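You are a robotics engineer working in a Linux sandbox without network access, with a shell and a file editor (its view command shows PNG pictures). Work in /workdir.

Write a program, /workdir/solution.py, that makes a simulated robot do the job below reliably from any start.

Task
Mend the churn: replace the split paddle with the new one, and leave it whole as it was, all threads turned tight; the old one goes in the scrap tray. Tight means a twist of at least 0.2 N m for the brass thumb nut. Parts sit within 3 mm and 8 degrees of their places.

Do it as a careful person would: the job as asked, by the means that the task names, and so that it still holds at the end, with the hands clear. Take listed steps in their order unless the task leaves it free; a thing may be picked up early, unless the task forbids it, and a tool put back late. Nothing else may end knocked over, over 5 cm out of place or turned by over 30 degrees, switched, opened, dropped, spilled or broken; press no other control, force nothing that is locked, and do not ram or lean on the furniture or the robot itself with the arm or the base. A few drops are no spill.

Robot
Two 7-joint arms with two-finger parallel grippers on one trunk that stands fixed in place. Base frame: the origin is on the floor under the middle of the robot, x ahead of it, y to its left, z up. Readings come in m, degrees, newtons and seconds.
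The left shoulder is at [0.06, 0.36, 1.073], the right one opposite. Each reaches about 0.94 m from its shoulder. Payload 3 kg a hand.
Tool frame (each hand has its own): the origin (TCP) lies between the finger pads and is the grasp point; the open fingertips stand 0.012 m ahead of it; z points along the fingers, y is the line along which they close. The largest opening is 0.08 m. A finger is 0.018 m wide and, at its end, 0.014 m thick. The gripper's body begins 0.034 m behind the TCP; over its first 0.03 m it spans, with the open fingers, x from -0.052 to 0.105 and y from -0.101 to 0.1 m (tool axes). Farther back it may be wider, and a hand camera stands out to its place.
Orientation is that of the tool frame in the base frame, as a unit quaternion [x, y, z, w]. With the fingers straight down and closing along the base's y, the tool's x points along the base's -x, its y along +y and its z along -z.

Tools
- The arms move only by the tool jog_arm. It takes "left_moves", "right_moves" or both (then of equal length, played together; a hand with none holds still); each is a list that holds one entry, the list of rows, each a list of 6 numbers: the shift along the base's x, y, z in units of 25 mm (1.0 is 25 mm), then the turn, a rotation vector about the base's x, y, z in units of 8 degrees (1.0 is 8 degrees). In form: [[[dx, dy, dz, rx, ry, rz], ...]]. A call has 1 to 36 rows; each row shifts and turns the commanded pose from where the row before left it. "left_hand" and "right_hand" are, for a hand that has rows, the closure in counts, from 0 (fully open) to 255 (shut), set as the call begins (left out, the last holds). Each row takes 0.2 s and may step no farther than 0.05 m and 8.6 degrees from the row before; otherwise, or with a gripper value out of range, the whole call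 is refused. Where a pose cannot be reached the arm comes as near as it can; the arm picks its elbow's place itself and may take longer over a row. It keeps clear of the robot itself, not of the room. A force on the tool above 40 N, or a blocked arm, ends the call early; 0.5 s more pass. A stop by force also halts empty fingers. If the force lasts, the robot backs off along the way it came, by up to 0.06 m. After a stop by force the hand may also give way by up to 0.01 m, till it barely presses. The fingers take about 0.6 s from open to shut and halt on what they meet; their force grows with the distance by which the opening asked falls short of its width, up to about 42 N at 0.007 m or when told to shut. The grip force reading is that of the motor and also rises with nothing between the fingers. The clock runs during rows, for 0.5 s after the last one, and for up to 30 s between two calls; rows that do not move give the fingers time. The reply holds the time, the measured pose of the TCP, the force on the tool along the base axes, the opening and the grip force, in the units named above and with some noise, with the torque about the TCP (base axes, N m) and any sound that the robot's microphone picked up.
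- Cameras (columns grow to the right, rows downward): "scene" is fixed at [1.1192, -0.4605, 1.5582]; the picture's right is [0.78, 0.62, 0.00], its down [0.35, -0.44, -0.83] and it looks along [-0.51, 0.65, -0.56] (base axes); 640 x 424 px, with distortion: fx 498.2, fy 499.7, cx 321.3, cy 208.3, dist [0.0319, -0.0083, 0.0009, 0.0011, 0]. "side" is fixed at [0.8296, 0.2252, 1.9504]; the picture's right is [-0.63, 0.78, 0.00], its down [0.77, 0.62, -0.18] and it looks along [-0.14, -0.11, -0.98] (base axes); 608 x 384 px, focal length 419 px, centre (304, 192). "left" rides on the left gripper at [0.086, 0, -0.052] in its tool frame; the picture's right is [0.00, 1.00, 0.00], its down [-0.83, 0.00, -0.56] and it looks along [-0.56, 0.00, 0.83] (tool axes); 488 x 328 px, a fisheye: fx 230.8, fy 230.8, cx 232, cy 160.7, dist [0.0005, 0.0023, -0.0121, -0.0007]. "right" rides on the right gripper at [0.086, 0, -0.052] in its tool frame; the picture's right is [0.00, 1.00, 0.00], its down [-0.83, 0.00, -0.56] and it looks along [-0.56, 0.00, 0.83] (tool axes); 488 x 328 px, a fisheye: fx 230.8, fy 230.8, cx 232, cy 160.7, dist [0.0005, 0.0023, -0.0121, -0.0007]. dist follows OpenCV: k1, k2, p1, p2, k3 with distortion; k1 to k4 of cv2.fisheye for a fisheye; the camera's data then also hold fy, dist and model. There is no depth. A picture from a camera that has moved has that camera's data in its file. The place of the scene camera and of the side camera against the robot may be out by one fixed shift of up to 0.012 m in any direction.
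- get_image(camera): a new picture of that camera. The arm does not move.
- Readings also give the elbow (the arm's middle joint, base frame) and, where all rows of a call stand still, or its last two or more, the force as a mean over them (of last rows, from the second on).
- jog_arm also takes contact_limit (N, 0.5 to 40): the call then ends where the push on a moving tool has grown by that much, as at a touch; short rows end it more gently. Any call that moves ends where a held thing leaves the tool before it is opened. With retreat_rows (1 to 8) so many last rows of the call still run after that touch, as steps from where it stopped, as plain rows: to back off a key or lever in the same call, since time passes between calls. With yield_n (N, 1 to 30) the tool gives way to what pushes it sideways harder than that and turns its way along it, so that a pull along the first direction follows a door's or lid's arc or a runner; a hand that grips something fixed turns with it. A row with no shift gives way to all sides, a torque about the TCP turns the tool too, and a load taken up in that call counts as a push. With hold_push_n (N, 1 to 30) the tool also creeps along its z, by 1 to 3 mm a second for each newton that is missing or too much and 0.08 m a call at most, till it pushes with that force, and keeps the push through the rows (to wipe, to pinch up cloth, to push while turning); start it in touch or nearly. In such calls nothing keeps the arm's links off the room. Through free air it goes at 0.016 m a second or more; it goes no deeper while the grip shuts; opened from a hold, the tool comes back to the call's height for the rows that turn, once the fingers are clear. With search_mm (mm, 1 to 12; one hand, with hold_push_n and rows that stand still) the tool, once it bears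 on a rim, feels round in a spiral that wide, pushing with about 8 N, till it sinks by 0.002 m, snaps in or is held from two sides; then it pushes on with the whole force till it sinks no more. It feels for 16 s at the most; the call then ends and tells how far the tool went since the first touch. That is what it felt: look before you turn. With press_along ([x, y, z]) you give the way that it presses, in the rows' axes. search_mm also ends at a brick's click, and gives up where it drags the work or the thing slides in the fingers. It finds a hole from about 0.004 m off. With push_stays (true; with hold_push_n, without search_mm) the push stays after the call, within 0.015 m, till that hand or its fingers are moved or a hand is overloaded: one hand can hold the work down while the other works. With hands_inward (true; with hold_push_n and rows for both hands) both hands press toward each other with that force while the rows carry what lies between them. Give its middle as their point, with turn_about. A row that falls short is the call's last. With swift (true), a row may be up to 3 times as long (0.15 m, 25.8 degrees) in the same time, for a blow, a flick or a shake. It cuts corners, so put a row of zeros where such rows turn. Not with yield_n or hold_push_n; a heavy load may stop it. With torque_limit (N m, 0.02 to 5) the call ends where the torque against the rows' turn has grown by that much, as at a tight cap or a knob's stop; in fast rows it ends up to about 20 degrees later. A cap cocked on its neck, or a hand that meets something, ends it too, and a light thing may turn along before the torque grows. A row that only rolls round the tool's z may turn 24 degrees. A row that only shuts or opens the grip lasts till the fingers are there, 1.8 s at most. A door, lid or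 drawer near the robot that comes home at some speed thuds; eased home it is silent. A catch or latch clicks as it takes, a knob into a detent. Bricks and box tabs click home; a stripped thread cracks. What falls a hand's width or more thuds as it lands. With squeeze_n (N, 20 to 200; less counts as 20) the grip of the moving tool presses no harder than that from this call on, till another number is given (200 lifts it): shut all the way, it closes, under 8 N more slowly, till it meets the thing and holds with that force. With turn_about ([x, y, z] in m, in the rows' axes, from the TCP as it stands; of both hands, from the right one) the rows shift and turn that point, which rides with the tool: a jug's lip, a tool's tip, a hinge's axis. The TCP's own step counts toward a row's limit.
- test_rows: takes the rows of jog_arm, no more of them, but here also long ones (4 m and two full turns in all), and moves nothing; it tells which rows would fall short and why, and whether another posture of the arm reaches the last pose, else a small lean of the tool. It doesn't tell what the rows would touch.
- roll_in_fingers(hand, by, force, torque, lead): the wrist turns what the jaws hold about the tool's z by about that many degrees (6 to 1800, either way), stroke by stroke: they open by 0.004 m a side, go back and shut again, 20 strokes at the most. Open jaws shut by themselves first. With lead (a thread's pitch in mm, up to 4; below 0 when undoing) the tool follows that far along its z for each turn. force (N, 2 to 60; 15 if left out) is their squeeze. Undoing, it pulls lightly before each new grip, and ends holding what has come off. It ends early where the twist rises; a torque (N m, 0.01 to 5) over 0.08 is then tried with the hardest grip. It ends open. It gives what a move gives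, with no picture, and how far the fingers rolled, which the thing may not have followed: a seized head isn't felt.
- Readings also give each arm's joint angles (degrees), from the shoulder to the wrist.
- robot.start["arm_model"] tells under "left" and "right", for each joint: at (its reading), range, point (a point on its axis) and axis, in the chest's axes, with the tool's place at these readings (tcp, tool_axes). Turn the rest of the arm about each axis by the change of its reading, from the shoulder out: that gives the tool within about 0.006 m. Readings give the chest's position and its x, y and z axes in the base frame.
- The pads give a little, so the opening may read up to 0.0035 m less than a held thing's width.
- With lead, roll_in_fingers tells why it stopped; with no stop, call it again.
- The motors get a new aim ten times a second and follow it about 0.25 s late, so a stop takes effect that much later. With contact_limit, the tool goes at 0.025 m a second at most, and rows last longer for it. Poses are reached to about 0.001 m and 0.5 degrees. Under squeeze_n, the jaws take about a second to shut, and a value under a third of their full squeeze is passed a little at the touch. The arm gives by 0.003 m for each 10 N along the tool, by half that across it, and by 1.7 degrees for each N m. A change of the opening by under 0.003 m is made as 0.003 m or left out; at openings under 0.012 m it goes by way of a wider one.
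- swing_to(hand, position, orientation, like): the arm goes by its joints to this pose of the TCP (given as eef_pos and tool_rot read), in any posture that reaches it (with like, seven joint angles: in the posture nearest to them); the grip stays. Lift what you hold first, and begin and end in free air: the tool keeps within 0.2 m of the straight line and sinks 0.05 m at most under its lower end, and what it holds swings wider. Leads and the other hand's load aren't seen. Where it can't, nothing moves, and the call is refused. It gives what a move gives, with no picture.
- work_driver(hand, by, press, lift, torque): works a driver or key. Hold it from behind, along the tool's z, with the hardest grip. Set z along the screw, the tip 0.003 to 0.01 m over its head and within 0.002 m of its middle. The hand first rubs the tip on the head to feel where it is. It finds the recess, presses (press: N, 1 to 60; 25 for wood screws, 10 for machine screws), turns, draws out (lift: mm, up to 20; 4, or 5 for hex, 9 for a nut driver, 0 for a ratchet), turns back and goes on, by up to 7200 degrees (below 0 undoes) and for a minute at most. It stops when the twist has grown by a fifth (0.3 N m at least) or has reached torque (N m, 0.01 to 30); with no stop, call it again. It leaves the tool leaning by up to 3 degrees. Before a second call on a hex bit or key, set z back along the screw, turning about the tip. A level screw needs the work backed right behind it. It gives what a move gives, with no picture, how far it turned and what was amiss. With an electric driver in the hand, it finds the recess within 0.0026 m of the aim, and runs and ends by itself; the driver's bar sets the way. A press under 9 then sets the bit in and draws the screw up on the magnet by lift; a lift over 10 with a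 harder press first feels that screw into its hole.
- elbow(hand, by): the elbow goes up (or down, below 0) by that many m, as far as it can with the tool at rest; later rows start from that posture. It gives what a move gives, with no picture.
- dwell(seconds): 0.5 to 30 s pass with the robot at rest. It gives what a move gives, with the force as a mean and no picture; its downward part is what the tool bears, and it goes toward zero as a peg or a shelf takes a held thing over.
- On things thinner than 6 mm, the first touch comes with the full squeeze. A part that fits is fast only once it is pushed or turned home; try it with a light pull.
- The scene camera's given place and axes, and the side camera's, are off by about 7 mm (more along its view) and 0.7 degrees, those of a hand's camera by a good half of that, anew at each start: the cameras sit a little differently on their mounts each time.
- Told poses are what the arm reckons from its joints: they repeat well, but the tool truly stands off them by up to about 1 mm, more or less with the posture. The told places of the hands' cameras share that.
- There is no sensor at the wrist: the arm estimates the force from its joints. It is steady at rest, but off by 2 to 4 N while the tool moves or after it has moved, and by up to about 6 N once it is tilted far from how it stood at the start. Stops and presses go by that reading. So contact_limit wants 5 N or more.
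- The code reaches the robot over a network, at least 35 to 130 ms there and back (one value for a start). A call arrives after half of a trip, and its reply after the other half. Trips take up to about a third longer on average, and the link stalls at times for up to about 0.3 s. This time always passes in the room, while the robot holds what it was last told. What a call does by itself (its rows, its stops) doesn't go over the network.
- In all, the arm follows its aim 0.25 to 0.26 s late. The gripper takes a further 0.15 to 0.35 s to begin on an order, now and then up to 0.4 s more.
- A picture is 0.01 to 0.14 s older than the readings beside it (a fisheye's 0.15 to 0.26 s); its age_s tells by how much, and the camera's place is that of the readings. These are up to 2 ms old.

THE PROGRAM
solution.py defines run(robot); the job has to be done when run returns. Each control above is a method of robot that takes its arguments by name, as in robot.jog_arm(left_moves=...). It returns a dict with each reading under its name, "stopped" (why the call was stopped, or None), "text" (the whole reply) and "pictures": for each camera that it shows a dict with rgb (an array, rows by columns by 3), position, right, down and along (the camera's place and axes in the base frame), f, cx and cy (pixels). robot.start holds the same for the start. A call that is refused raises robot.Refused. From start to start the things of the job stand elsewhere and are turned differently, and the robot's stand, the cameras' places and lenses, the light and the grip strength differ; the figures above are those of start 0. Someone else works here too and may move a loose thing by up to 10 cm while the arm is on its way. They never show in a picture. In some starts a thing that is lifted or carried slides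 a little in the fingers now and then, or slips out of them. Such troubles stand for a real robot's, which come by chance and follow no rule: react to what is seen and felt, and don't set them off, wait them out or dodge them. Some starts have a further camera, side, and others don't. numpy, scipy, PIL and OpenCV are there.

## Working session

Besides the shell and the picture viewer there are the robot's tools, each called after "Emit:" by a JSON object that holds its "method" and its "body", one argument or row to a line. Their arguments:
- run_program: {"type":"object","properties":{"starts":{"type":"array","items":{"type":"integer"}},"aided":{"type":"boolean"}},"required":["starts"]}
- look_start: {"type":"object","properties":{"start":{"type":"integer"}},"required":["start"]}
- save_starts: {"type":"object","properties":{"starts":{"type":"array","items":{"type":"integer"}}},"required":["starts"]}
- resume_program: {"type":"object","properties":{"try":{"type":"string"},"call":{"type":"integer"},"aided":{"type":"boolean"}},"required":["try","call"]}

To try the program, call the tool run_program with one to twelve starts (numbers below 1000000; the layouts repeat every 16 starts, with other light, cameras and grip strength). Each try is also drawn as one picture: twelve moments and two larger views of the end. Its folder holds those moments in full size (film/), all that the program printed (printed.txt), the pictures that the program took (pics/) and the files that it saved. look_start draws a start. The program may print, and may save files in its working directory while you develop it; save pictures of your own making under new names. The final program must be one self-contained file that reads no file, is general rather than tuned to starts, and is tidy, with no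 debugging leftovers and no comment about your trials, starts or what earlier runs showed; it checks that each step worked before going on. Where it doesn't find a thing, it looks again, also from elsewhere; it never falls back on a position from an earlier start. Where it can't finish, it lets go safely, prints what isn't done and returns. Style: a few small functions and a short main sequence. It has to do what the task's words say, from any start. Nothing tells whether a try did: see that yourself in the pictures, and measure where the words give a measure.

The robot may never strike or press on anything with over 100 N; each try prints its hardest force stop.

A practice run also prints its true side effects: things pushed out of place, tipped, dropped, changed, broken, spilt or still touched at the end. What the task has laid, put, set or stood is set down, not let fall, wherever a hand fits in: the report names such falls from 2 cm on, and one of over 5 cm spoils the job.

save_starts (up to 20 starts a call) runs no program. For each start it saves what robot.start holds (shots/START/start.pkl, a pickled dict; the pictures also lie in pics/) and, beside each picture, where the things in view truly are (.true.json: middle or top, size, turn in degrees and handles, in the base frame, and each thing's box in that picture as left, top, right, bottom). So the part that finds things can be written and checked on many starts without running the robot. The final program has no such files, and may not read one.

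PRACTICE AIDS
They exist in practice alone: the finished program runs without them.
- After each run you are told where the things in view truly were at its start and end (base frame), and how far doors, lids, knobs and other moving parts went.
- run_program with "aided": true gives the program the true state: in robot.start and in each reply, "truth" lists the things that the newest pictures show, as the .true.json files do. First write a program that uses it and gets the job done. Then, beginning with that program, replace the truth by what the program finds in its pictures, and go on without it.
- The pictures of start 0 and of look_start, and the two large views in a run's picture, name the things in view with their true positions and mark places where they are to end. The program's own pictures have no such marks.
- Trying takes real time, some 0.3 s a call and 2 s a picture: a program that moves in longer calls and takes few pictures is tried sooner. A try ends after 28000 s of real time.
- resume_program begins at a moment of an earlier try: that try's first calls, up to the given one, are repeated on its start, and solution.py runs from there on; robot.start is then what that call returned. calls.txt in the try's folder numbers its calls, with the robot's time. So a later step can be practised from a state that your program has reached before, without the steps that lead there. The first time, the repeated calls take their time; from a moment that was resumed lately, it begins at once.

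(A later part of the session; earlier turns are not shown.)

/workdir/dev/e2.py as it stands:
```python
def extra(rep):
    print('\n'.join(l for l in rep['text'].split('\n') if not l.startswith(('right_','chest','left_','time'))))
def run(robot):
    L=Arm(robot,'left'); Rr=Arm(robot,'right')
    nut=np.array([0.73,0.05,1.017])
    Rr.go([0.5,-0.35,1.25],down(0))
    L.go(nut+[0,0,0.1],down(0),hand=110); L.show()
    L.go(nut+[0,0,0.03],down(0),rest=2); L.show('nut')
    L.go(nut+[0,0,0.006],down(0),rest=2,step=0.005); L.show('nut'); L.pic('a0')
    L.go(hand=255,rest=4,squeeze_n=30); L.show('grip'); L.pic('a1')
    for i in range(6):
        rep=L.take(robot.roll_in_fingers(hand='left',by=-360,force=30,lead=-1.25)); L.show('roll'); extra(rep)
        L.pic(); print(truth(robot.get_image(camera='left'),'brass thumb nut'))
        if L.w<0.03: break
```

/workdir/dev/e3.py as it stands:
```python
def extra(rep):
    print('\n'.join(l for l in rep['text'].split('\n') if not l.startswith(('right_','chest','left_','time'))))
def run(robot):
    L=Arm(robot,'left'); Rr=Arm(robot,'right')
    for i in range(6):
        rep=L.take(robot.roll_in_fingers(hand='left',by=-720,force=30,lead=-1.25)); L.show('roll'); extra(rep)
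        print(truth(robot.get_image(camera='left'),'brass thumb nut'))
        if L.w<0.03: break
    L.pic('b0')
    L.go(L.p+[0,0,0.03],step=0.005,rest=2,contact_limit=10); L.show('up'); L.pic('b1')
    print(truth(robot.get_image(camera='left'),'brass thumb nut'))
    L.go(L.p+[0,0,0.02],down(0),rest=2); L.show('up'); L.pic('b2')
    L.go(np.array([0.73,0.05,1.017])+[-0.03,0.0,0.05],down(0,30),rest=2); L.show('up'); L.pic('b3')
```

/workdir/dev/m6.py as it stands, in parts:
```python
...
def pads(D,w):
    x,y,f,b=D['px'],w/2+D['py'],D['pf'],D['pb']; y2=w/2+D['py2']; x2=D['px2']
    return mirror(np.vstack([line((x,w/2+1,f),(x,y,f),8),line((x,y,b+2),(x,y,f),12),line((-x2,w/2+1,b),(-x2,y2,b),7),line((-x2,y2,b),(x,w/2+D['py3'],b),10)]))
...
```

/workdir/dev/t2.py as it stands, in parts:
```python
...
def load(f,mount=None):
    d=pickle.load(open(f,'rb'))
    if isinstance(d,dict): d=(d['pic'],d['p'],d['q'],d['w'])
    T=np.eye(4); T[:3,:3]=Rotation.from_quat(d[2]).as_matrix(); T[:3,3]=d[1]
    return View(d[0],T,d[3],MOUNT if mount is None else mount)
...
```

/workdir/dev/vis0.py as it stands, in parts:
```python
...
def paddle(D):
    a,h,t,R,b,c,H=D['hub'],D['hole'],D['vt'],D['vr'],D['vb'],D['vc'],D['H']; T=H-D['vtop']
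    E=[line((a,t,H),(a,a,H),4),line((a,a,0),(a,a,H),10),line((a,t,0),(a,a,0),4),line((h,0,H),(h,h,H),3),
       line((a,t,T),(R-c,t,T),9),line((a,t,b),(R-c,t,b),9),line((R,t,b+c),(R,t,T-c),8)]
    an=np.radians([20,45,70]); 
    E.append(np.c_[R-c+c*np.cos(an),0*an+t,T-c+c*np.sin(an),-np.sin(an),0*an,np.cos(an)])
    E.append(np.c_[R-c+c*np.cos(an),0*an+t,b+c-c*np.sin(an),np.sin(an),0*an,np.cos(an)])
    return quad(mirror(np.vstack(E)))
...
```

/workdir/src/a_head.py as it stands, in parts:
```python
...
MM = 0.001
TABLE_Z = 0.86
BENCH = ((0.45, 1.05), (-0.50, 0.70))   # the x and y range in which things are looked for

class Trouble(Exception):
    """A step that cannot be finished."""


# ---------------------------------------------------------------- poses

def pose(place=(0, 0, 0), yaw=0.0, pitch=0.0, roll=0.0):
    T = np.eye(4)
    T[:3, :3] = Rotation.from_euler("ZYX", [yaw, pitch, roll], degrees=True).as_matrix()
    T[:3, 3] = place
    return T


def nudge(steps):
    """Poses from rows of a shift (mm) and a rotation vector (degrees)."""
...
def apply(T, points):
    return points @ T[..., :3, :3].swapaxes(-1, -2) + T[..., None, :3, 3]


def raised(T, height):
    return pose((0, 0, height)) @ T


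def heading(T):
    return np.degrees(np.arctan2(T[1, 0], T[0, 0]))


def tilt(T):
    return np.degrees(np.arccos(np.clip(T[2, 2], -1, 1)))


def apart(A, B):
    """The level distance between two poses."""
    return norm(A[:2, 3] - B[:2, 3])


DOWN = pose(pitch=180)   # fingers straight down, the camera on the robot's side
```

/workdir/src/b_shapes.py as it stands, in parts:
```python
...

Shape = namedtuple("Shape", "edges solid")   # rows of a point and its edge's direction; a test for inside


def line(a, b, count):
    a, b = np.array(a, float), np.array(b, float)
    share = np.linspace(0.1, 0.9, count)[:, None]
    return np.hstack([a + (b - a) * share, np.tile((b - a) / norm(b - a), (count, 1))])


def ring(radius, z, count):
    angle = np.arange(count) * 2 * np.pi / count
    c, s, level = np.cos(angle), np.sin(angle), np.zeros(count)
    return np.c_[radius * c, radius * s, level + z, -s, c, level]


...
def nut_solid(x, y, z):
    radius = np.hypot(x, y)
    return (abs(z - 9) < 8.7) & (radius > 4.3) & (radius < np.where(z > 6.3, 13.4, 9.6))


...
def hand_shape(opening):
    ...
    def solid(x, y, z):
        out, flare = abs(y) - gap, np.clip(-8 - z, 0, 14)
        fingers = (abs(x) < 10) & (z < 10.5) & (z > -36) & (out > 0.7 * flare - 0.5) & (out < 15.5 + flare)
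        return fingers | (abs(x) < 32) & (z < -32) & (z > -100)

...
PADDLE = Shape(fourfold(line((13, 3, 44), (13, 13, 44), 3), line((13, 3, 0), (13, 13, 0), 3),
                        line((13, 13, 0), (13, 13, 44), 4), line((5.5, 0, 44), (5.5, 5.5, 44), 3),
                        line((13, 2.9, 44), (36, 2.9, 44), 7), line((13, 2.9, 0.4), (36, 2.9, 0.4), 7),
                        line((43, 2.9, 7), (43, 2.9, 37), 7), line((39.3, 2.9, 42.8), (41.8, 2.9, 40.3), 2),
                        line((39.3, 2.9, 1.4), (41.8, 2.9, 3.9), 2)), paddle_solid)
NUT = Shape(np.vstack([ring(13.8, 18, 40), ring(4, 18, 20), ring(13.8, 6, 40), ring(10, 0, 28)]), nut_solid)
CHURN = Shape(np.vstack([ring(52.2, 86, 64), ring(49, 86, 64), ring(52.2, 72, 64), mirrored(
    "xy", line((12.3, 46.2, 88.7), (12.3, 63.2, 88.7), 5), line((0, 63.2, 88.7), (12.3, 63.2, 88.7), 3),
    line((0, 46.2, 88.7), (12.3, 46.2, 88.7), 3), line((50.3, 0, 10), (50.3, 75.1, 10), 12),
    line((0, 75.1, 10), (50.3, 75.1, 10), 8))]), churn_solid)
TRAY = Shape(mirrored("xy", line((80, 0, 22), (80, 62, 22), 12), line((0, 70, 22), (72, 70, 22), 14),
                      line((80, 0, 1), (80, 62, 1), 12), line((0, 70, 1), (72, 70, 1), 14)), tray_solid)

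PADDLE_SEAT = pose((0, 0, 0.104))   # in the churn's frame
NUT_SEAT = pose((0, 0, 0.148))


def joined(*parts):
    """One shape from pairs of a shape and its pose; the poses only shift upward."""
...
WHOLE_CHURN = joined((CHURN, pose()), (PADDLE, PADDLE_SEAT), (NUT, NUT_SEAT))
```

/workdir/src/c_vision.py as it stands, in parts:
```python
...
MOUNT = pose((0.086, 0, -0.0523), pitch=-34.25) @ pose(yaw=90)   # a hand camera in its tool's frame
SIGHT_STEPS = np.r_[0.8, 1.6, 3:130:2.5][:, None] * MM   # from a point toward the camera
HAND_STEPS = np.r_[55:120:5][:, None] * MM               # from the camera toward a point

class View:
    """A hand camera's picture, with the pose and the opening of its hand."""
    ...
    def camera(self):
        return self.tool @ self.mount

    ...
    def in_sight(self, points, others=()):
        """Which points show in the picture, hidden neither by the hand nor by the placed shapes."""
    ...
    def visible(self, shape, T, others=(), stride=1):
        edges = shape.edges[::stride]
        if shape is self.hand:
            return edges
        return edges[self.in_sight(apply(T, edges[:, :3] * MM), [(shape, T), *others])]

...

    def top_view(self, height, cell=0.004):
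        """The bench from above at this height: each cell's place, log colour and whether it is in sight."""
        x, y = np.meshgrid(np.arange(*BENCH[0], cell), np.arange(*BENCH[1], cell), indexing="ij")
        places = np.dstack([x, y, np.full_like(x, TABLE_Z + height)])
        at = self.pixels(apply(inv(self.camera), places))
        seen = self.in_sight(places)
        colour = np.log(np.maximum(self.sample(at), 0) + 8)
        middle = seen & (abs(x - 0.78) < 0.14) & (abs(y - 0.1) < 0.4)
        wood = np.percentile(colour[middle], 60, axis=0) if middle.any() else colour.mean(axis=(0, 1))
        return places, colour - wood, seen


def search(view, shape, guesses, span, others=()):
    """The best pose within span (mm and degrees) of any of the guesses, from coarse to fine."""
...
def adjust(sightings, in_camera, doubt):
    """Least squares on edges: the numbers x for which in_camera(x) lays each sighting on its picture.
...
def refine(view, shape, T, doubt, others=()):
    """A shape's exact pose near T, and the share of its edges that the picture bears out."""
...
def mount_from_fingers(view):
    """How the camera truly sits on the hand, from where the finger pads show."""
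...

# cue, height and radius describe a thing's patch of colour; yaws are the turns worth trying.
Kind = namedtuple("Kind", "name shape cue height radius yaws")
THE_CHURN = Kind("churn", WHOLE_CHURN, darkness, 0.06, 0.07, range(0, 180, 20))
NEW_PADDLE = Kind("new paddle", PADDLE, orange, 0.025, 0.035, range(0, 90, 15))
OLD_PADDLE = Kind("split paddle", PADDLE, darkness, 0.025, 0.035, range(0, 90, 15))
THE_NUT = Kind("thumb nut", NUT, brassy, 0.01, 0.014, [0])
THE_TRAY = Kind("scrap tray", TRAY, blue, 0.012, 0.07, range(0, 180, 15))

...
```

View /workdir/view/a.png

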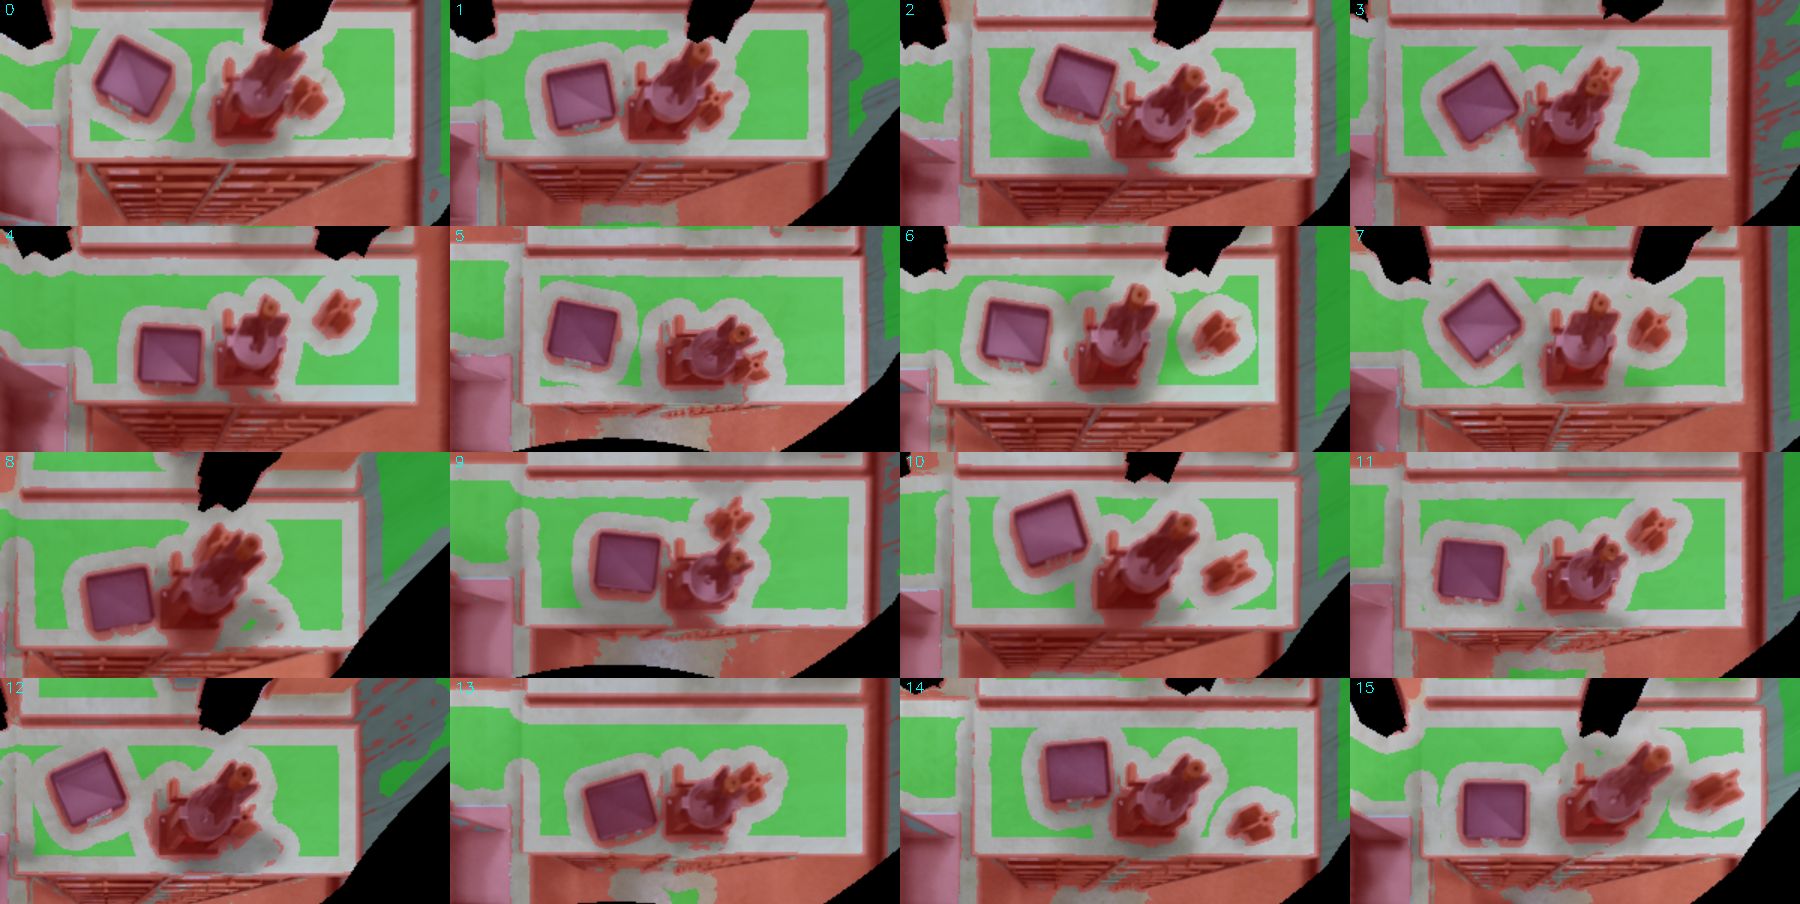

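```bash
cd /workdir
python3 - <<'E'
import re
p='src/a_head.py'; s=open(p).read()
s=s.replace('''class Trouble(Exception):
    """A step that cannot be finished."""
''','''class Trouble(Exception):
    """A step that cannot be finished."""


class Slipped(Trouble):
    """The thing that was carried has left the fingers."""
''')
s=s.replace('''def tilt(T):
    return np.degrees(np.arccos(np.clip(T[2, 2], -1, 1)))


def apart(A, B):
    """The level distance between two poses."""
    return norm(A[:2, 3] - B[:2, 3])
''','''def turn_between(A, B):
    """The rotation vector, in degrees about the base's axes, that takes A to B."""
    return Rotation.from_matrix(B[:3, :3] @ A[:3, :3].T).as_rotvec(degrees=True)


def close(A, B, distance, angle):
    return norm(A[:3, 3] - B[:3, 3]) < distance and norm(turn_between(A, B)) < angle
''')
open(p,'w').write(s)

p='src/b_shapes.py'; s=open(p).read()
s=s.replace('''Shape = namedtuple("Shape", "edges solid")   # rows of a point and its edge's direction; a test for inside
''','''# edges: rows of a point and its edge's direction; solid: a test for inside;
# bulk: upright blocks to keep clear of, as middle x, y, half length, half width, rounding and height.
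Shape = namedtuple("Shape", "edges solid bulk", defaults=[()])
''')
s=s.replace('''    return (abs(z - 9) < 8.7) & (radius > 4.3) & (radius < np.where(z > 6.3, 13.4, 9.6))''',
'''    return (abs(z - 9) < 8.75) & (radius > 4.3) & (radius < np.interp(z, (5.5, 6.3, 17.2, 18), (9.7, 13.7, 13.7, 12.7)))''')
s=s.replace('''(abs(x) < 32) & (z < -32) & (z > -100)''','''(abs(x) < 22) & (z < -33) & (z > -100)''')
s=s.replace('''                        line((39.3, 2.9, 1.4), (41.8, 2.9, 3.9), 2)), paddle_solid)
NUT = Shape(np.vstack([ring(13.8, 18, 40), ring(4, 18, 20), ring(13.8, 6, 40), ring(10, 0, 28)]), nut_solid)''',
'''                        line((39.3, 2.9, 1.4), (41.8, 2.9, 3.9), 2), line((40.7, 0, 2.3), (40.7, 2, 2.3), 2)),
               paddle_solid, [(0, 0, 40, 0, 3, 44), (0, 0, 0, 40, 3, 44), (0, 0, 13, 13, 0, 44)])
NUT = Shape(np.vstack([ring(13, 18, 40), ring(14, 17.2, 40), ring(4, 18, 28), ring(14, 6.3, 40), ring(10, 0, 28),
                       ring(4, 0, 28)]), nut_solid, [(0, 0, 0, 0, 14, 18)])''')
s=s.replace('''    line((0, 75.1, 10), (50.3, 75.1, 10), 8))]), churn_solid)''','''    line((0, 75.1, 10), (50.3, 75.1, 10), 8))]), churn_solid,
    [(0, 0, 50, 75, 0, 10), (0, 0, 35, 62, 0, 72), (0, 0, 0, 0, 53, 86), (0, 0, 13, 65, 0, 89),
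     (0, 0, 0, 0, 6, 160), (70, 25, 30, 30, 10, 60)])''')
s=s.replace('''line((0, 70, 1), (72, 70, 1), 14)), tray_solid)''','''line((0, 70, 1), (72, 70, 1), 14)),
             tray_solid, [(0, 0, 80, 70, 0, 22)])''')
s=s.replace('''NUT_SEAT = pose((0, 0, 0.148))
''','''NUT_SEAT = pose((0, 0, 0.148))
THREAD_START = pose((0, 0, 0.1555))   # where the nut rests before it is turned
PITCH = 1.25 * MM
''')
s=s.rstrip()+'''


def clearance(points, placed):
    """How far each point is from the nearest of the placed shapes."""
    gaps = [np.full(points.shape[:-1], np.inf)]
    for shape, T in placed:
        local = apply(inv(T), points)
        for block in np.array(shape.bulk) * MM:
            across = norm(np.maximum(abs(local[..., :2] - block[:2]) - block[2:4], 0), axis=-1) - block[4]
            gaps.append(np.hypot(np.maximum(across, 0), np.maximum(local[..., 2] - block[5], 0)))
    return np.min(gaps, axis=0)


'''
open(p,'w').write(s)

p='src/c_vision.py'; s=open(p).read()
i=s.index('# cue, height and radius')
s=s[:i]+'''class Thing:
    """Something on the bench: how it looks, how it is held, and where it was last seen.

    The cue, height and radius describe its patch of colour; yaws are the turns worth trying.
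    """

    def __init__(self, name, shape, cue, height, radius, yaws, grips=(), width=0.0):
        self.name, self.shape, self.grips, self.width = name, shape, grips, width
        self.cue, self.height, self.radius, self.yaws = cue, height, radius, yaws
        self.place = None


def patches(view, thing, others):
    """The free places on the bench that stand out most by this thing's colour."""
    places, colour, seen = view.top_view(thing.height, others)
    cue = (thing.cue(colour) * seen * (clearance(places, others) > 0.004)).astype(np.float32)
    size = thing.radius / CELL
    salience = cv2.GaussianBlur(cue, (0, 0), 0.55 * size) - cv2.GaussianBlur(cue, (0, 0), 1.3 * size)
    peaks = (salience == cv2.dilate(salience, np.ones((int(size) * 2 + 1,) * 2))) & (salience > 0.02)
    return places[peaks][np.argsort(-salience[peaks])][:4, :2]


def find(view, thing, others):
    """The pose of a thing that stands anywhere on the bench, and how well the picture bears it out."""
    guesses = [pose((*place, TABLE_Z), yaw) for place in patches(view, thing, others) for yaw in thing.yaws]
    if not guesses:
        return None, 0.0
    turn = 0.6 * np.diff(thing.yaws).max(initial=0)
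    reach = 0.55 * thing.radius / MM
    rough = search(view, thing.shape, guesses, (reach, reach, 0, 0, 0, turn), others)
    return refine(view, thing.shape, rough, (4, 4, 0.3, 0, 0, turn / 3), others)


def find_near(view, thing, guess, others):
    """As find, for a thing that stands upright close to the guess."""
    turn = 6 if len(thing.yaws) > 1 else 0
    rough = search(view, thing.shape, [guess] * 2, (12, 12, 1, 0, 0, turn), others)
    return refine(view, thing.shape, rough, (3, 3, 1, 0, 0, turn / 2), others)


def find_in_hand(view, thing, grip):
    """As find, for a held thing, which may have slid or tipped between the pads."""
    guesses = [view.tool @ nudge((0, 0, 0, 0, tip, 0)) @ inv(grip) for tip in (0, -14, 14)]
    rough = search(view, thing.shape, guesses, (10, 0.5, 10, 0.5, 8, 0.5))
    for _ in range(2):
        rough, support = refine(view, thing.shape, rough, (2, 0.3, 2, 0.3, 3, 0.3))
    return rough, support


def bare_wood(view, others):
    """The places on the bench, and how much bare wood lies around each."""
    places, colour, seen = view.top_view(0, others)
    colour = cv2.GaussianBlur(colour, (0, 0), 1)
    plain = (np.ptp(colour, axis=2) < 0.22) & (np.hypot(*np.gradient(colour[..., 1])) < 0.045)
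    return places, cv2.distanceTransform((seen & plain).astype(np.uint8), cv2.DIST_L2, 5) * CELL


'''
s=s.replace('''    def top_view(self, height, cell=0.004):''','''    def top_view(self, height, others):''')
s=s.replace("np.arange(*BENCH[0], cell), np.arange(*BENCH[1], cell)","np.arange(*BENCH[0], CELL), np.arange(*BENCH[1], CELL)")
s=s.replace('''        seen = self.in_sight(places)
''','''        seen = self.in_sight(places)
        near = clearance(places, others) < 0.15
        seen[near] &= self.in_sight(places[near], others)
''')
s=s.replace('''HAND_STEPS = ''','''CELL = 0.004                                             # of the bench's top view
HAND_STEPS = ''')
open(p,'w').write(s)
E
cat > src/d_arm.py <<'E'
# ---------------------------------------------------------------- the arms

TRAVEL_Z = TABLE_Z + 0.22   # a carried paddle clears the spindle at this height of the TCP
WRIST_REACH = 0.705         # from the shoulder
TWIST = 147                 # how far the last joint may turn to either side of its middle


def lattice(xs, ys, zs):
    return np.stack(np.meshgrid(xs, ys, zs), -1).reshape(-1, 3) * MM


HULL = np.vstack([lattice((-28, 0, 28), range(-100, 101, 20), (-34, -60, -85, -110)),
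                  lattice((-52, 45, 65, 85, 105), (-25, 0, 25), (-34, -55, -80)),
                  lattice((-9, 9), (-38, -20, 20, 38), (4, -15))])


class Arm:
    """One arm with its last readings, the pose it was last told (aim) and its newest picture."""

    def __init__(self, robot, side):
        self.robot, self.side, self.sign = robot, side, 1 if side == "left" else -1
        self.shoulder = np.add(robot.start["chest position"], robot.start["arm_model"][side]["point"][1])
        self.rest = pose((0.42, 0.42 * self.sign, 1.25)) @ DOWN
        self.mount, self.load = MOUNT, None
        self.read(robot.start)
        self.aim = self.tool
        self.view = View(robot.start["pictures"][side], self.tool, self.opening, self.mount)

    def read(self, reply):
        self.tool = pose(reply[self.side + "_eef_pos"])
        self.tool[:3, :3] = Rotation.from_quat(reply[self.side + "_tool_rot"]).as_matrix()
        self.opening, self.stopped = reply[self.side + "_gripper_width"], reply["stopped"]
        if self.load and self.opening < 0.5 * self.load.width:
            thing, self.load, self.aim = self.load, None, self.tool
            raise Slipped(f"the {thing.name} slipped out of the fingers")
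        return reply

    def look(self):
        reply = self.read(self.robot.get_image(camera=self.side))
        self.view = View(reply["pictures"][self.side], self.tool, self.opening, self.mount)
        return self.view

    def middle_yaw(self, T):
        """The hand's yaw at this place with the last joint in the middle of its range."""
        x, y, _ = T[:3, 3] - self.shoulder
        return np.degrees(np.arctan2(y, x)) - 45 * self.sign

    def numbers(self, T):
        """Place, yaw, pitch and roll of a hand that points down; the yaw is counted from the middle yaw."""
        yaw, pitch, roll = Rotation.from_matrix((T @ inv(DOWN))[:3, :3]).as_euler("ZYX", degrees=True)
        middle = self.middle_yaw(T)
        return np.r_[T[:3, 3], middle + (yaw - middle + 180) % 360 - 180, pitch, roll]

    def wrist(self, T):
        flange = T[:3, 3] - 0.207 * T[:3, 2]
        back = np.cross(T[:3, 2], np.cross(self.shoulder - flange, T[:3, 2]))
        return flange + 0.088 * back / norm(back)

    def spare_reach(self, T):
        return WRIST_REACH - norm(self.wrist(T) - self.shoulder)

    def within_reach(self, T):
        """The pose, drawn toward the shoulder as far as it has to be."""
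        for _ in range(3):
            way = (self.shoulder - T[:3, 3]) * (1, 1, 0)
            T = pose(way / norm(way) * max(-self.spare_reach(T), 0)) @ T
        return T

    def above(self, T):
        return self.within_reach(raised(T, max(TRAVEL_Z - T[2, 3], 0)))

    def room(self, T, placed):
        """The least gap between the hand or wrist and the bench or the placed shapes."""
        hand, wrist = apply(T, HULL), self.wrist(T)
        forearm = np.linspace(wrist, wrist + 0.3 * (self.shoulder - wrist), 8)
        return min(hand[:, 2].min() - TABLE_Z, clearance(hand, placed).min(), clearance(forearm, placed).min() - 0.065)

    def can_work(self, T, lift, placed):
        """Whether the hand can come down to this pose, the last stretch (lift) straight."""
        top = raised(T, lift)
        if min(self.spare_reach(T), self.spare_reach(top)) < 0 or abs(self.numbers(T)[3] - self.middle_yaw(T)) > TWIST:
            return False
        way = [T, raised(T, lift / 2), top, *self.path(top, self.above(top), 0.03)]
        return all(self.room(step, placed) > 0.008 for step in way)

    def path(self, A, B, step):
        a, b = self.numbers(A), self.numbers(B)
        count = int(np.ceil(max(norm(b[:3] - a[:3]) / step, norm(b[3:] - a[3:]) / 7.5, 1e-6)))
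        return [pose(x[:3], *x[3:]) @ DOWN for x in np.linspace(a, b, count + 1)[1:]]

    def follow(self, path, opening=None, **options):
        """Plays a path of poses; False if the arm was stopped on the way."""
        if opening is not None:
            options[self.side + "_hand"] = round(255 * (1 - opening / 0.08))
        for first in range(0, len(path), 36):
            steps = [self.aim, *path[first:first + 36]]
            rows = [np.r_[(B - A)[:3, 3] / 0.025, turn_between(A, B) / 8].tolist() for A, B in zip(steps, steps[1:])]
            self.aim = steps[-1]
            self.read(self.robot.jog_arm(**{self.side + "_moves": [rows]}, **options))
            if self.stopped or "hold_push_n" in options or not close(self.aim, self.tool, 0.007, 4):
                self.aim = self.tool
            if self.stopped:
                return False
        return True

    def travel(self, goal, opening=None):
        """Goes to the goal, by way of the travel height unless it is near."""
        for _ in range(3):
            path, near = [], close(self.aim, goal, 0.03, 15)
            if not near:
                start, end = self.above(self.aim), self.above(goal)
                path = self.path(self.aim, start, 0.035) + [self.within_reach(T) for T in self.path(start, end, 0.035)]
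            path += self.path((path or [self.aim])[-1], goal, 0.03) + [goal]
            if self.follow(path, opening) and close(self.tool, goal, 0.005, 3):
                return
        raise Trouble(f"the {self.side} arm does not get to its place")

    def settle(self, goal, tolerance):
        """Goes to a goal nearby and takes out what the arm falls short by."""
        if not close(self.aim, goal, 0.3 * MM, 0.2):
            self.follow(self.path(self.aim, goal, 0.02))
        for _ in range(3):
            if close(self.tool, goal, tolerance, 0.8):
                return
            aim = self.numbers(self.aim) + 0.7 * (self.numbers(goal) - self.numbers(self.tool))
            self.follow(self.path(self.aim, pose(aim[:3], *aim[3:]) @ DOWN, 0.02))

    def feel(self, rise, force):
        """Goes straight up (or down) till something resists; False if it does."""
        return self.follow(self.path(self.aim, raised(self.aim, rise), 0.005), contact_limit=force)

    def lower(self, height, slack):
        """Feels its way down to a height of the TCP; whether it came within slack of it."""
        for _ in range(2):
            self.feel(height - self.tool[2, 3], 8)
            if self.tool[2, 3] < height + slack:
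                return True
        return False

    def lift(self, rise):
        self.follow(self.path(self.aim, raised(self.aim, rise), 0.02))

    def roll(self, angle, rise=0.0, **options):
        """Turns the hand about the upright through its TCP; False if it was stopped."""
        shares = np.linspace(0, 1, int(abs(angle) // 23) + 2)[1:]
        place = self.aim[:3, 3]
        return self.follow([pose(place + (0, 0, rise * s), angle * s) @ pose(-place) @ self.aim for s in shares],
                           **options)

    def grip(self, thing, squeeze=200):
        """Shuts the fingers; whether they have met the thing."""
        self.follow([self.aim], opening=0, squeeze_n=squeeze)
        return abs(self.opening - thing.width) < 0.0035

    def release(self, opening):
        self.load = None
        for _ in range(3):
            self.follow([self.aim], opening)
            if self.opening > opening - 0.004:
                return
        raise Trouble(f"the {self.side} hand does not open")


E
cat > src/e_job.py <<'E'
# ---------------------------------------------------------------- the workplace

SURE = 0.52      # the share of a thing's edges that a picture has to bear out
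HOVER = 0.045    # the hand looks at a thing from this far above its grip
GAPE = 0.046     # the opening with which it comes down
NUT_GRIP = pose((0, 0, 0.016))
LOOKOUTS = [("left", 0.52, 0.15), ("left", 0.55, -0.08), ("left", 0.52, 0.42), ("left", 0.68, 0.2),
            ("right", 0.52, -0.25), ("right", 0.68, -0.15)]


def grips(place, yaws):
    """The hand's poses in a thing's frame, by rising lean; the camera is on the outer side."""
    return [(lean, pose(yaw=yaw) @ place @ pose(pitch=-lean) @ DOWN) for lean in range(0, 29, 7) for yaw in yaws]


def turned(T, step):
    return [T @ pose(yaw=yaw) for yaw in range(0, 360, step)]


class Job:
    """The arms and the things of the job."""

    def __init__(self, robot):
        self.arms = {side: Arm(robot, side) for side in ("left", "right")}
        self.arm = self.arms["left"]
        vanes = grips(pose((-0.031, 0, 0.032)), range(0, 360, 90))
        self.churn = Thing("churn", WHOLE_CHURN, darkness, 0.06, 0.07, range(0, 180, 20))
        self.tray = Thing("scrap tray", TRAY, blue, 0.012, 0.07, range(0, 180, 15))
        self.old = Thing("split paddle", PADDLE, darkness, 0.025, 0.035, range(0, 90, 15), vanes, 0.006)
        self.new = Thing("new paddle", PADDLE, orange, 0.025, 0.035, range(0, 90, 15), vanes, 0.006)
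        self.nut = Thing("thumb nut", NUT, brassy, 0.01, 0.014, [0], grips(NUT_GRIP, range(0, 360, 30)), 0.0272)

    def around(self, thing=None):
        """The shapes and places of all other things that stand somewhere."""
        return [(other.shape, other.place) for other in (self.churn, self.tray, self.old, self.new, self.nut)
                if other is not thing and other.place is not None]

    def use(self, arm):
        """Gives the bench to this arm; the other one withdraws."""
        for other in self.arms.values():
            if other is not arm and not close(other.aim, other.rest, 0.01, 5):
                other.travel(other.rest)
        self.arm = arm
        return arm


def outlooks(job):
    """The newest picture, and then one from each lookout."""
    yield job.arm.view
    for side, x, y in LOOKOUTS:
        arm = job.use(job.arms[side])
        arm.travel(arm.within_reach(pose((x, y, 1.22)) @ DOWN), None if arm.load else 0.08)
        yield arm.look()


def spot(job, view, thing):
    """Whether the picture shows the thing, where it was or elsewhere; its place is brought up to date."""
    others = job.around(thing)
    place, support = find_near(view, thing, thing.place, others) if thing.place is not None else (None, 0)
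    if support < SURE:
        place, support = find(view, thing, others)
    if support >= SURE:
        thing.place = place
    return support >= SURE


def seek(job, thing):
    if not any(spot(job, view, thing) for view in outlooks(job)):
        raise Trouble(f"the {thing.name} is nowhere to be seen")


def parking_places(job):
    """Places for the nut on bare wood, the best first: roomy, in easy reach and near the churn."""
    arm, others = job.arms["left"], job.around(job.nut)
    for view in outlooks(job):
        places, bare = (part[::4, ::4] for part in bare_wood(view, others))
        x, y, _ = np.moveaxis(apply(inv(job.churn.place), places), -1, 0)
        room = np.minimum(bare, clearance(places, others))
        marks = (4 * np.minimum(room, 0.07) - 0.3 * np.hypot(x, y)
                 - np.maximum(norm(places[..., :2] - arm.shoulder[:2], axis=-1) - 0.68, 0))
        good = (room > 0.04) & (abs(x - 0.1) < 0.15) & (abs(y) < 0.4)
        goals = [pose(place) for place in places[good][np.argsort(-marks[good])][:40]
                 if arm.can_work(pose(place) @ NUT_GRIP @ DOWN, HOVER, others)]
        if goals:
            return goals
    raise Trouble("there is no bare place for the thumb nut")


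# ---------------------------------------------------------------- carrying

def goal_for(job, arm, thing, grip, goals, lift):
    """The goal that the hand can serve with this grip and the least turn from straight, or None."""
    others = job.around(thing)
    by_turn = sorted(goals, key=lambda goal: abs(arm.numbers(goal @ grip)[3]))
    return next((goal for goal in by_turn if arm.can_work(goal @ grip, lift, others)), None)


def plan(job, thing, goals, lift):
    """The arm and the grip with which the thing is best taken to one of the goals."""
    options = [(lean + 15 * (arm.side == "right") + abs(arm.numbers(thing.place @ grip)[3]) / 15, arm, grip)
               for arm in job.arms.values() for lean, grip in thing.grips]
    draw = HOVER if thing.place[2, 3] < TABLE_Z + 0.05 else SPINDLE_LIFT
    for _, arm, grip in sorted(options, key=lambda option: option[0]):
        if arm.can_work(thing.place @ grip, draw, job.around(thing)):
            if goal_for(job, arm, thing, grip, goals, lift) is not None:
                return arm, grip, draw
    raise Trouble(f"neither hand gets at the {thing.name}")


def pick(job, thing, goals, lift):
    """Takes a thing up with a grip that suits the goals."""
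    for _ in range(7):
        arm, grip, draw = plan(job, thing, goals, lift)
        planned = thing.place
        job.use(arm).travel(raised(planned @ grip, HOVER), GAPE)
        arm.look()
        seek(job, thing)
        if job.arm is not arm or not close(arm.tool, raised(thing.place @ grip, HOVER), 0.012, 8):
            continue
        arm.settle(raised(thing.place @ grip, HOVER), 1.2 * MM)
        if arm.lower((thing.place @ grip)[2, 3], 0.003) and arm.grip(thing):
            arm.load, arm.held = thing, grip
            if arm.feel(draw, 15):
                return
        arm.release(GAPE)
        arm.lift((planned @ grip)[2, 3] + HOVER - arm.aim[2, 3])
    raise Trouble(f"the {thing.name} cannot be picked up")


def put(job, goals, lift, onto=None):
    """Sets the held thing down at one of the goals, which are given in the frame of what it goes onto."""
    arm, thing = job.arm, job.arm.load
    for _ in range(7):
        frame = onto.place if onto else pose()
        goal = goal_for(job, arm, thing, arm.held, [frame @ goal for goal in goals], lift)
        if goal is None:
            raise Trouble(f"the hand cannot bring the {thing.name} to its place")
        job.use(arm).travel(raised(goal @ arm.held, lift))
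        carried, support = find_in_hand(arm.look(), thing, arm.held)
        if support >= SURE:
            arm.held = inv(carried) @ arm.tool
        thing.place = arm.tool @ inv(arm.held)
        if onto is job.tray:
            seek(job, onto)
        elif onto is job.churn and arm.side == "right":
            place, support = find_near(arm.view, onto, onto.place, job.around(onto))
            frame, goal = (place, place @ inv(frame) @ goal) if support >= SURE else (frame, goal)
        if onto is job.tray:
            goal = onto.place @ inv(frame) @ goal
        if job.arm is not arm or not close(arm.tool, raised(goal @ arm.held, lift), 0.012, 8):
            continue
        arm.settle(raised(goal @ arm.held, lift), 0.6 * MM)
        height = (goal @ arm.held)[2, 3]
        down = arm.lower(height - 0.002, 0.004)
        if not down and onto is job.churn:
            arm.follow([arm.aim] * 2, hold_push_n=7, search_mm=4, press_along=[0, 0, -1])
            down = arm.tool[2, 3] < height + 0.0025
        if down:
            thing.place = goal
            arm.release(GAPE)
            arm.lift(HOVER)
            return
        arm.feel(height + lift - arm.aim[2, 3], 20)
    raise Trouble(f"the {thing.name} does not go down to its place")


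def carry(job, thing, goals, lift, onto=None):
    """Brings a thing to one of the goals and sees that it is there; takes it up again if it is not."""
    for _ in range(5):
        try:
            if not job.arm.load:
                pick(job, thing, [onto.place @ goal for goal in goals] if onto else goals, lift)
            put(job, goals, lift, onto)
            meant = thing.place
            job.arm.look()
            seek(job, thing)
            if norm(thing.place[:3, 3] - meant[:3, 3]) < (0.003 if onto is job.churn else 0.015):
                return
        except Slipped as slip:
            print(f"{slip}; looking for it")
            thing.place = None
            job.arm.release(0.08)
            job.arm.look()
            seek(job, thing)
    raise Trouble(f"the {thing.name} does not stay in its place")


# ---------------------------------------------------------------- the steps

SPINDLE_LIFT = 0.07   # draws a paddle clear of the spindle


def survey(job):
    """Calibrates the hand cameras on the fingers and finds the churn, the tray and the new paddle."""
    for arm in job.arms.values():
        arm.mount, support = mount_from_fingers(arm.view)
        if support < 0.6:
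            job.use(arm).travel(pose((0.6, 0.25 * arm.sign, 1.15)) @ DOWN)
            arm.mount, support = mount_from_fingers(arm.look())
        arm.view.mount = arm.mount
    job.use(job.arms["left"])
    seek(job, job.churn)
    if abs(heading(job.churn.place)) > 90:
        job.churn.place = job.churn.place @ pose(yaw=180)   # the crank is on the far side
    job.churn.shape = CHURN
    job.old.place, job.nut.place = job.churn.place @ PADDLE_SEAT, job.churn.place @ NUT_SEAT
    seek(job, job.tray)
    seek(job, job.new)
    job.parking = parking_places(job)


def measure_churn(job):
    """Looks at the churn closely from two opposite sides, which also trues up the left camera."""
    arm, churn, views = job.use(job.arms["left"]), job.churn.place, []
    whole = Thing("churn", WHOLE_CHURN, None, 0, 0, job.churn.yaws)
    arm.travel(pose(job.nut.place[:3, 3]) @ raised(NUT_GRIP, 0.04) @ DOWN, GAPE)
    churn, _ = find_near(arm.look(), whole, churn, ())
    views.append(arm.view)
    arm.roll(-170)
    arm.follow([arm.aim])
    views.append(arm.look())
    sightings = [(view, view.visible(WHOLE_CHURN, churn)) for view in views]
    x, support = adjust(sightings, lambda x: [inv(view.tool @ nudge(x[6:]) @ arm.mount) @ churn @ nudge(x[:6])
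                                              for view in views], (2, 2, 1, 0, 0, 1, 0.3, 0.3, 0.3, 0.5, 0.5, 0.5))
    if support < SURE:
        raise Trouble("the churn does not show clearly from close by")
    arm.mount, job.churn.place = nudge(x[6:]) @ arm.mount, churn @ nudge(x[:6])
    job.old.place, job.nut.place = job.churn.place @ PADDLE_SEAT, job.churn.place @ NUT_SEAT


def take_hold(job, way, squeeze):
    """Grips the nut on its stud, with the wrist wound back for a full stroke (way 1 undoes, -1 tightens)."""
    arm = job.arm
    hold = pose(job.nut.place[:3, 3]) @ NUT_GRIP
    yaw = arm.middle_yaw(hold) - way * TWIST
    arm.roll(yaw - arm.numbers(arm.aim)[3])
    if arm.aim[2, 3] > hold[2, 3] + 0.006:
        arm.settle(raised(hold, 0.025) @ pose(yaw=yaw) @ DOWN, 1.0 * MM)
        arm.lower(hold[2, 3], 0.003)
    arm.settle(hold @ pose(yaw=yaw) @ DOWN, 1.2 * MM)
    if not arm.grip(job.nut, squeeze):
        raise Trouble("the fingers do not find the thumb nut on its stud")


def undo_nut(job):
    """Unscrews the nut stroke by stroke, till a light pull brings it away."""
    arm, climb = job.arm, PITCH * 2 * TWIST / 360
    for _ in range(16):
        take_hold(job, 1, 200)
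        if arm.roll(2 * TWIST, climb):
            job.nut.place = raised(job.nut.place, climb)
        if arm.feel(0.02, 8):
            arm.load, arm.held = job.nut, NUT_GRIP @ DOWN
            return
        arm.release(0.038)
    raise Trouble("the thumb nut does not come off")


def park_nut(job):
    carry(job, job.nut, turned(job.parking[0], 30), 0.03)


def scrap_old_paddle(job):
    carry(job, job.old, turned(pose((0, 0, 0.004)), 30), HOVER, job.tray)


def fit_new_paddle(job):
    carry(job, job.new, turned(PADDLE_SEAT, 90), SPINDLE_LIFT, job.churn)


def seat_nut(job):
    carry(job, job.nut, turned(THREAD_START, 30), 0.02, job.churn)


def tighten_nut(job):
    """Runs the nut down with a light grip, and has the wrist turn it tight where it meets the paddle."""
    arm, home = job.use(job.arms["left"]), job.churn.place @ NUT_SEAT
    job.nut.place = job.churn.place @ THREAD_START
    arm.travel(pose(job.nut.place[:3, 3]) @ raised(NUT_GRIP, HOVER) @ DOWN, GAPE)
    for _ in range(14):
        take_hold(job, -1, 20)
        sink = min(PITCH * 2 * TWIST / 360, job.nut.place[2, 3] - home[2, 3])
        arm.follow([raised(arm.aim, -0.001)])
        if arm.roll(-2 * TWIST, -sink, torque_limit=0.3):
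            job.nut.place = raised(job.nut.place, -sink)
            arm.release(0.038)
            continue
        arm.release(0.038)
        take_hold(job, -1, 20)
        reply = arm.read(arm.robot.roll_in_fingers(hand=arm.side, by=90, force=20, torque=0.4, lead=PITCH / MM))
        arm.aim = arm.tool
        arm.release(0.038)
        if abs(reply["fingers rolled"]) < 80:
            arm.lift(HOVER)
            job.nut.place, support = find_near(arm.look(), job.nut, home, job.around(job.nut))
            if support >= SURE and close(job.nut.place, home, 0.002, 180):
                return
            raise Trouble("the thumb nut is tight but not down on the paddle")
    raise Trouble("the thumb nut does not turn tight")


def withdraw(job):
    """Sets down what is still held, and takes both hands clear."""
    if job.arm.load:
        put(job, [goal for place in job.parking[:5] for goal in turned(place, 90)], HOVER)
    job.arm.release(GAPE)
    job.arm.lift(0.02)
    job.use(None)


STEPS = (survey, measure_churn, undo_nut, park_nut, scrap_old_paddle, fit_new_paddle, seat_nut, tighten_nut)


def run(robot):
    job, left = Job(robot), list(STEPS)
    try:
        while left:
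            left[0](job)
            left.pop(0)
        print("The churn is mended.")
    except (Trouble, robot.Refused) as why:
        print(f"Stopped: {why}. Not done:", ", ".join(step.__name__.replace("_", " ") for step in left))
    try:
        withdraw(job)
    except (Trouble, robot.Refused) as why:
        print(f"The hands are not clear: {why}")
E
grep -n "rolled\|strokes" runs/003_start0/printed.txt | head; grep -n "hand\b\|roll_in" dev/e2.py dev/e3.py | head
```

```text
6:fingers rolled: -360.0
7:strokes: 4
10:fingers rolled: -360.0
11:strokes: 3
14:fingers rolled: -360.0
15:strokes: 3
18:fingers rolled: -360.0
19:strokes: 3
22:fingers rolled: -360.0
23:strokes: 3
dev/e2.py:7:    L.go(nut+[0,0,0.1],down(0),hand=110); L.show()
dev/e2.py:10:    L.go(hand=255,rest=4,squeeze_n=30); L.show('grip'); L.pic('a1')
dev/e2.py:12:        rep=L.take(robot.roll_in_fingers(hand='left',by=-360,force=30,lead=-1.25)); L.show('roll'); extra(rep)
dev/e3.py:6:        rep=L.take(robot.roll_in_fingers(hand='left',by=-720,force=30,lead=-1.25)); L.show('roll'); extra(rep)
```

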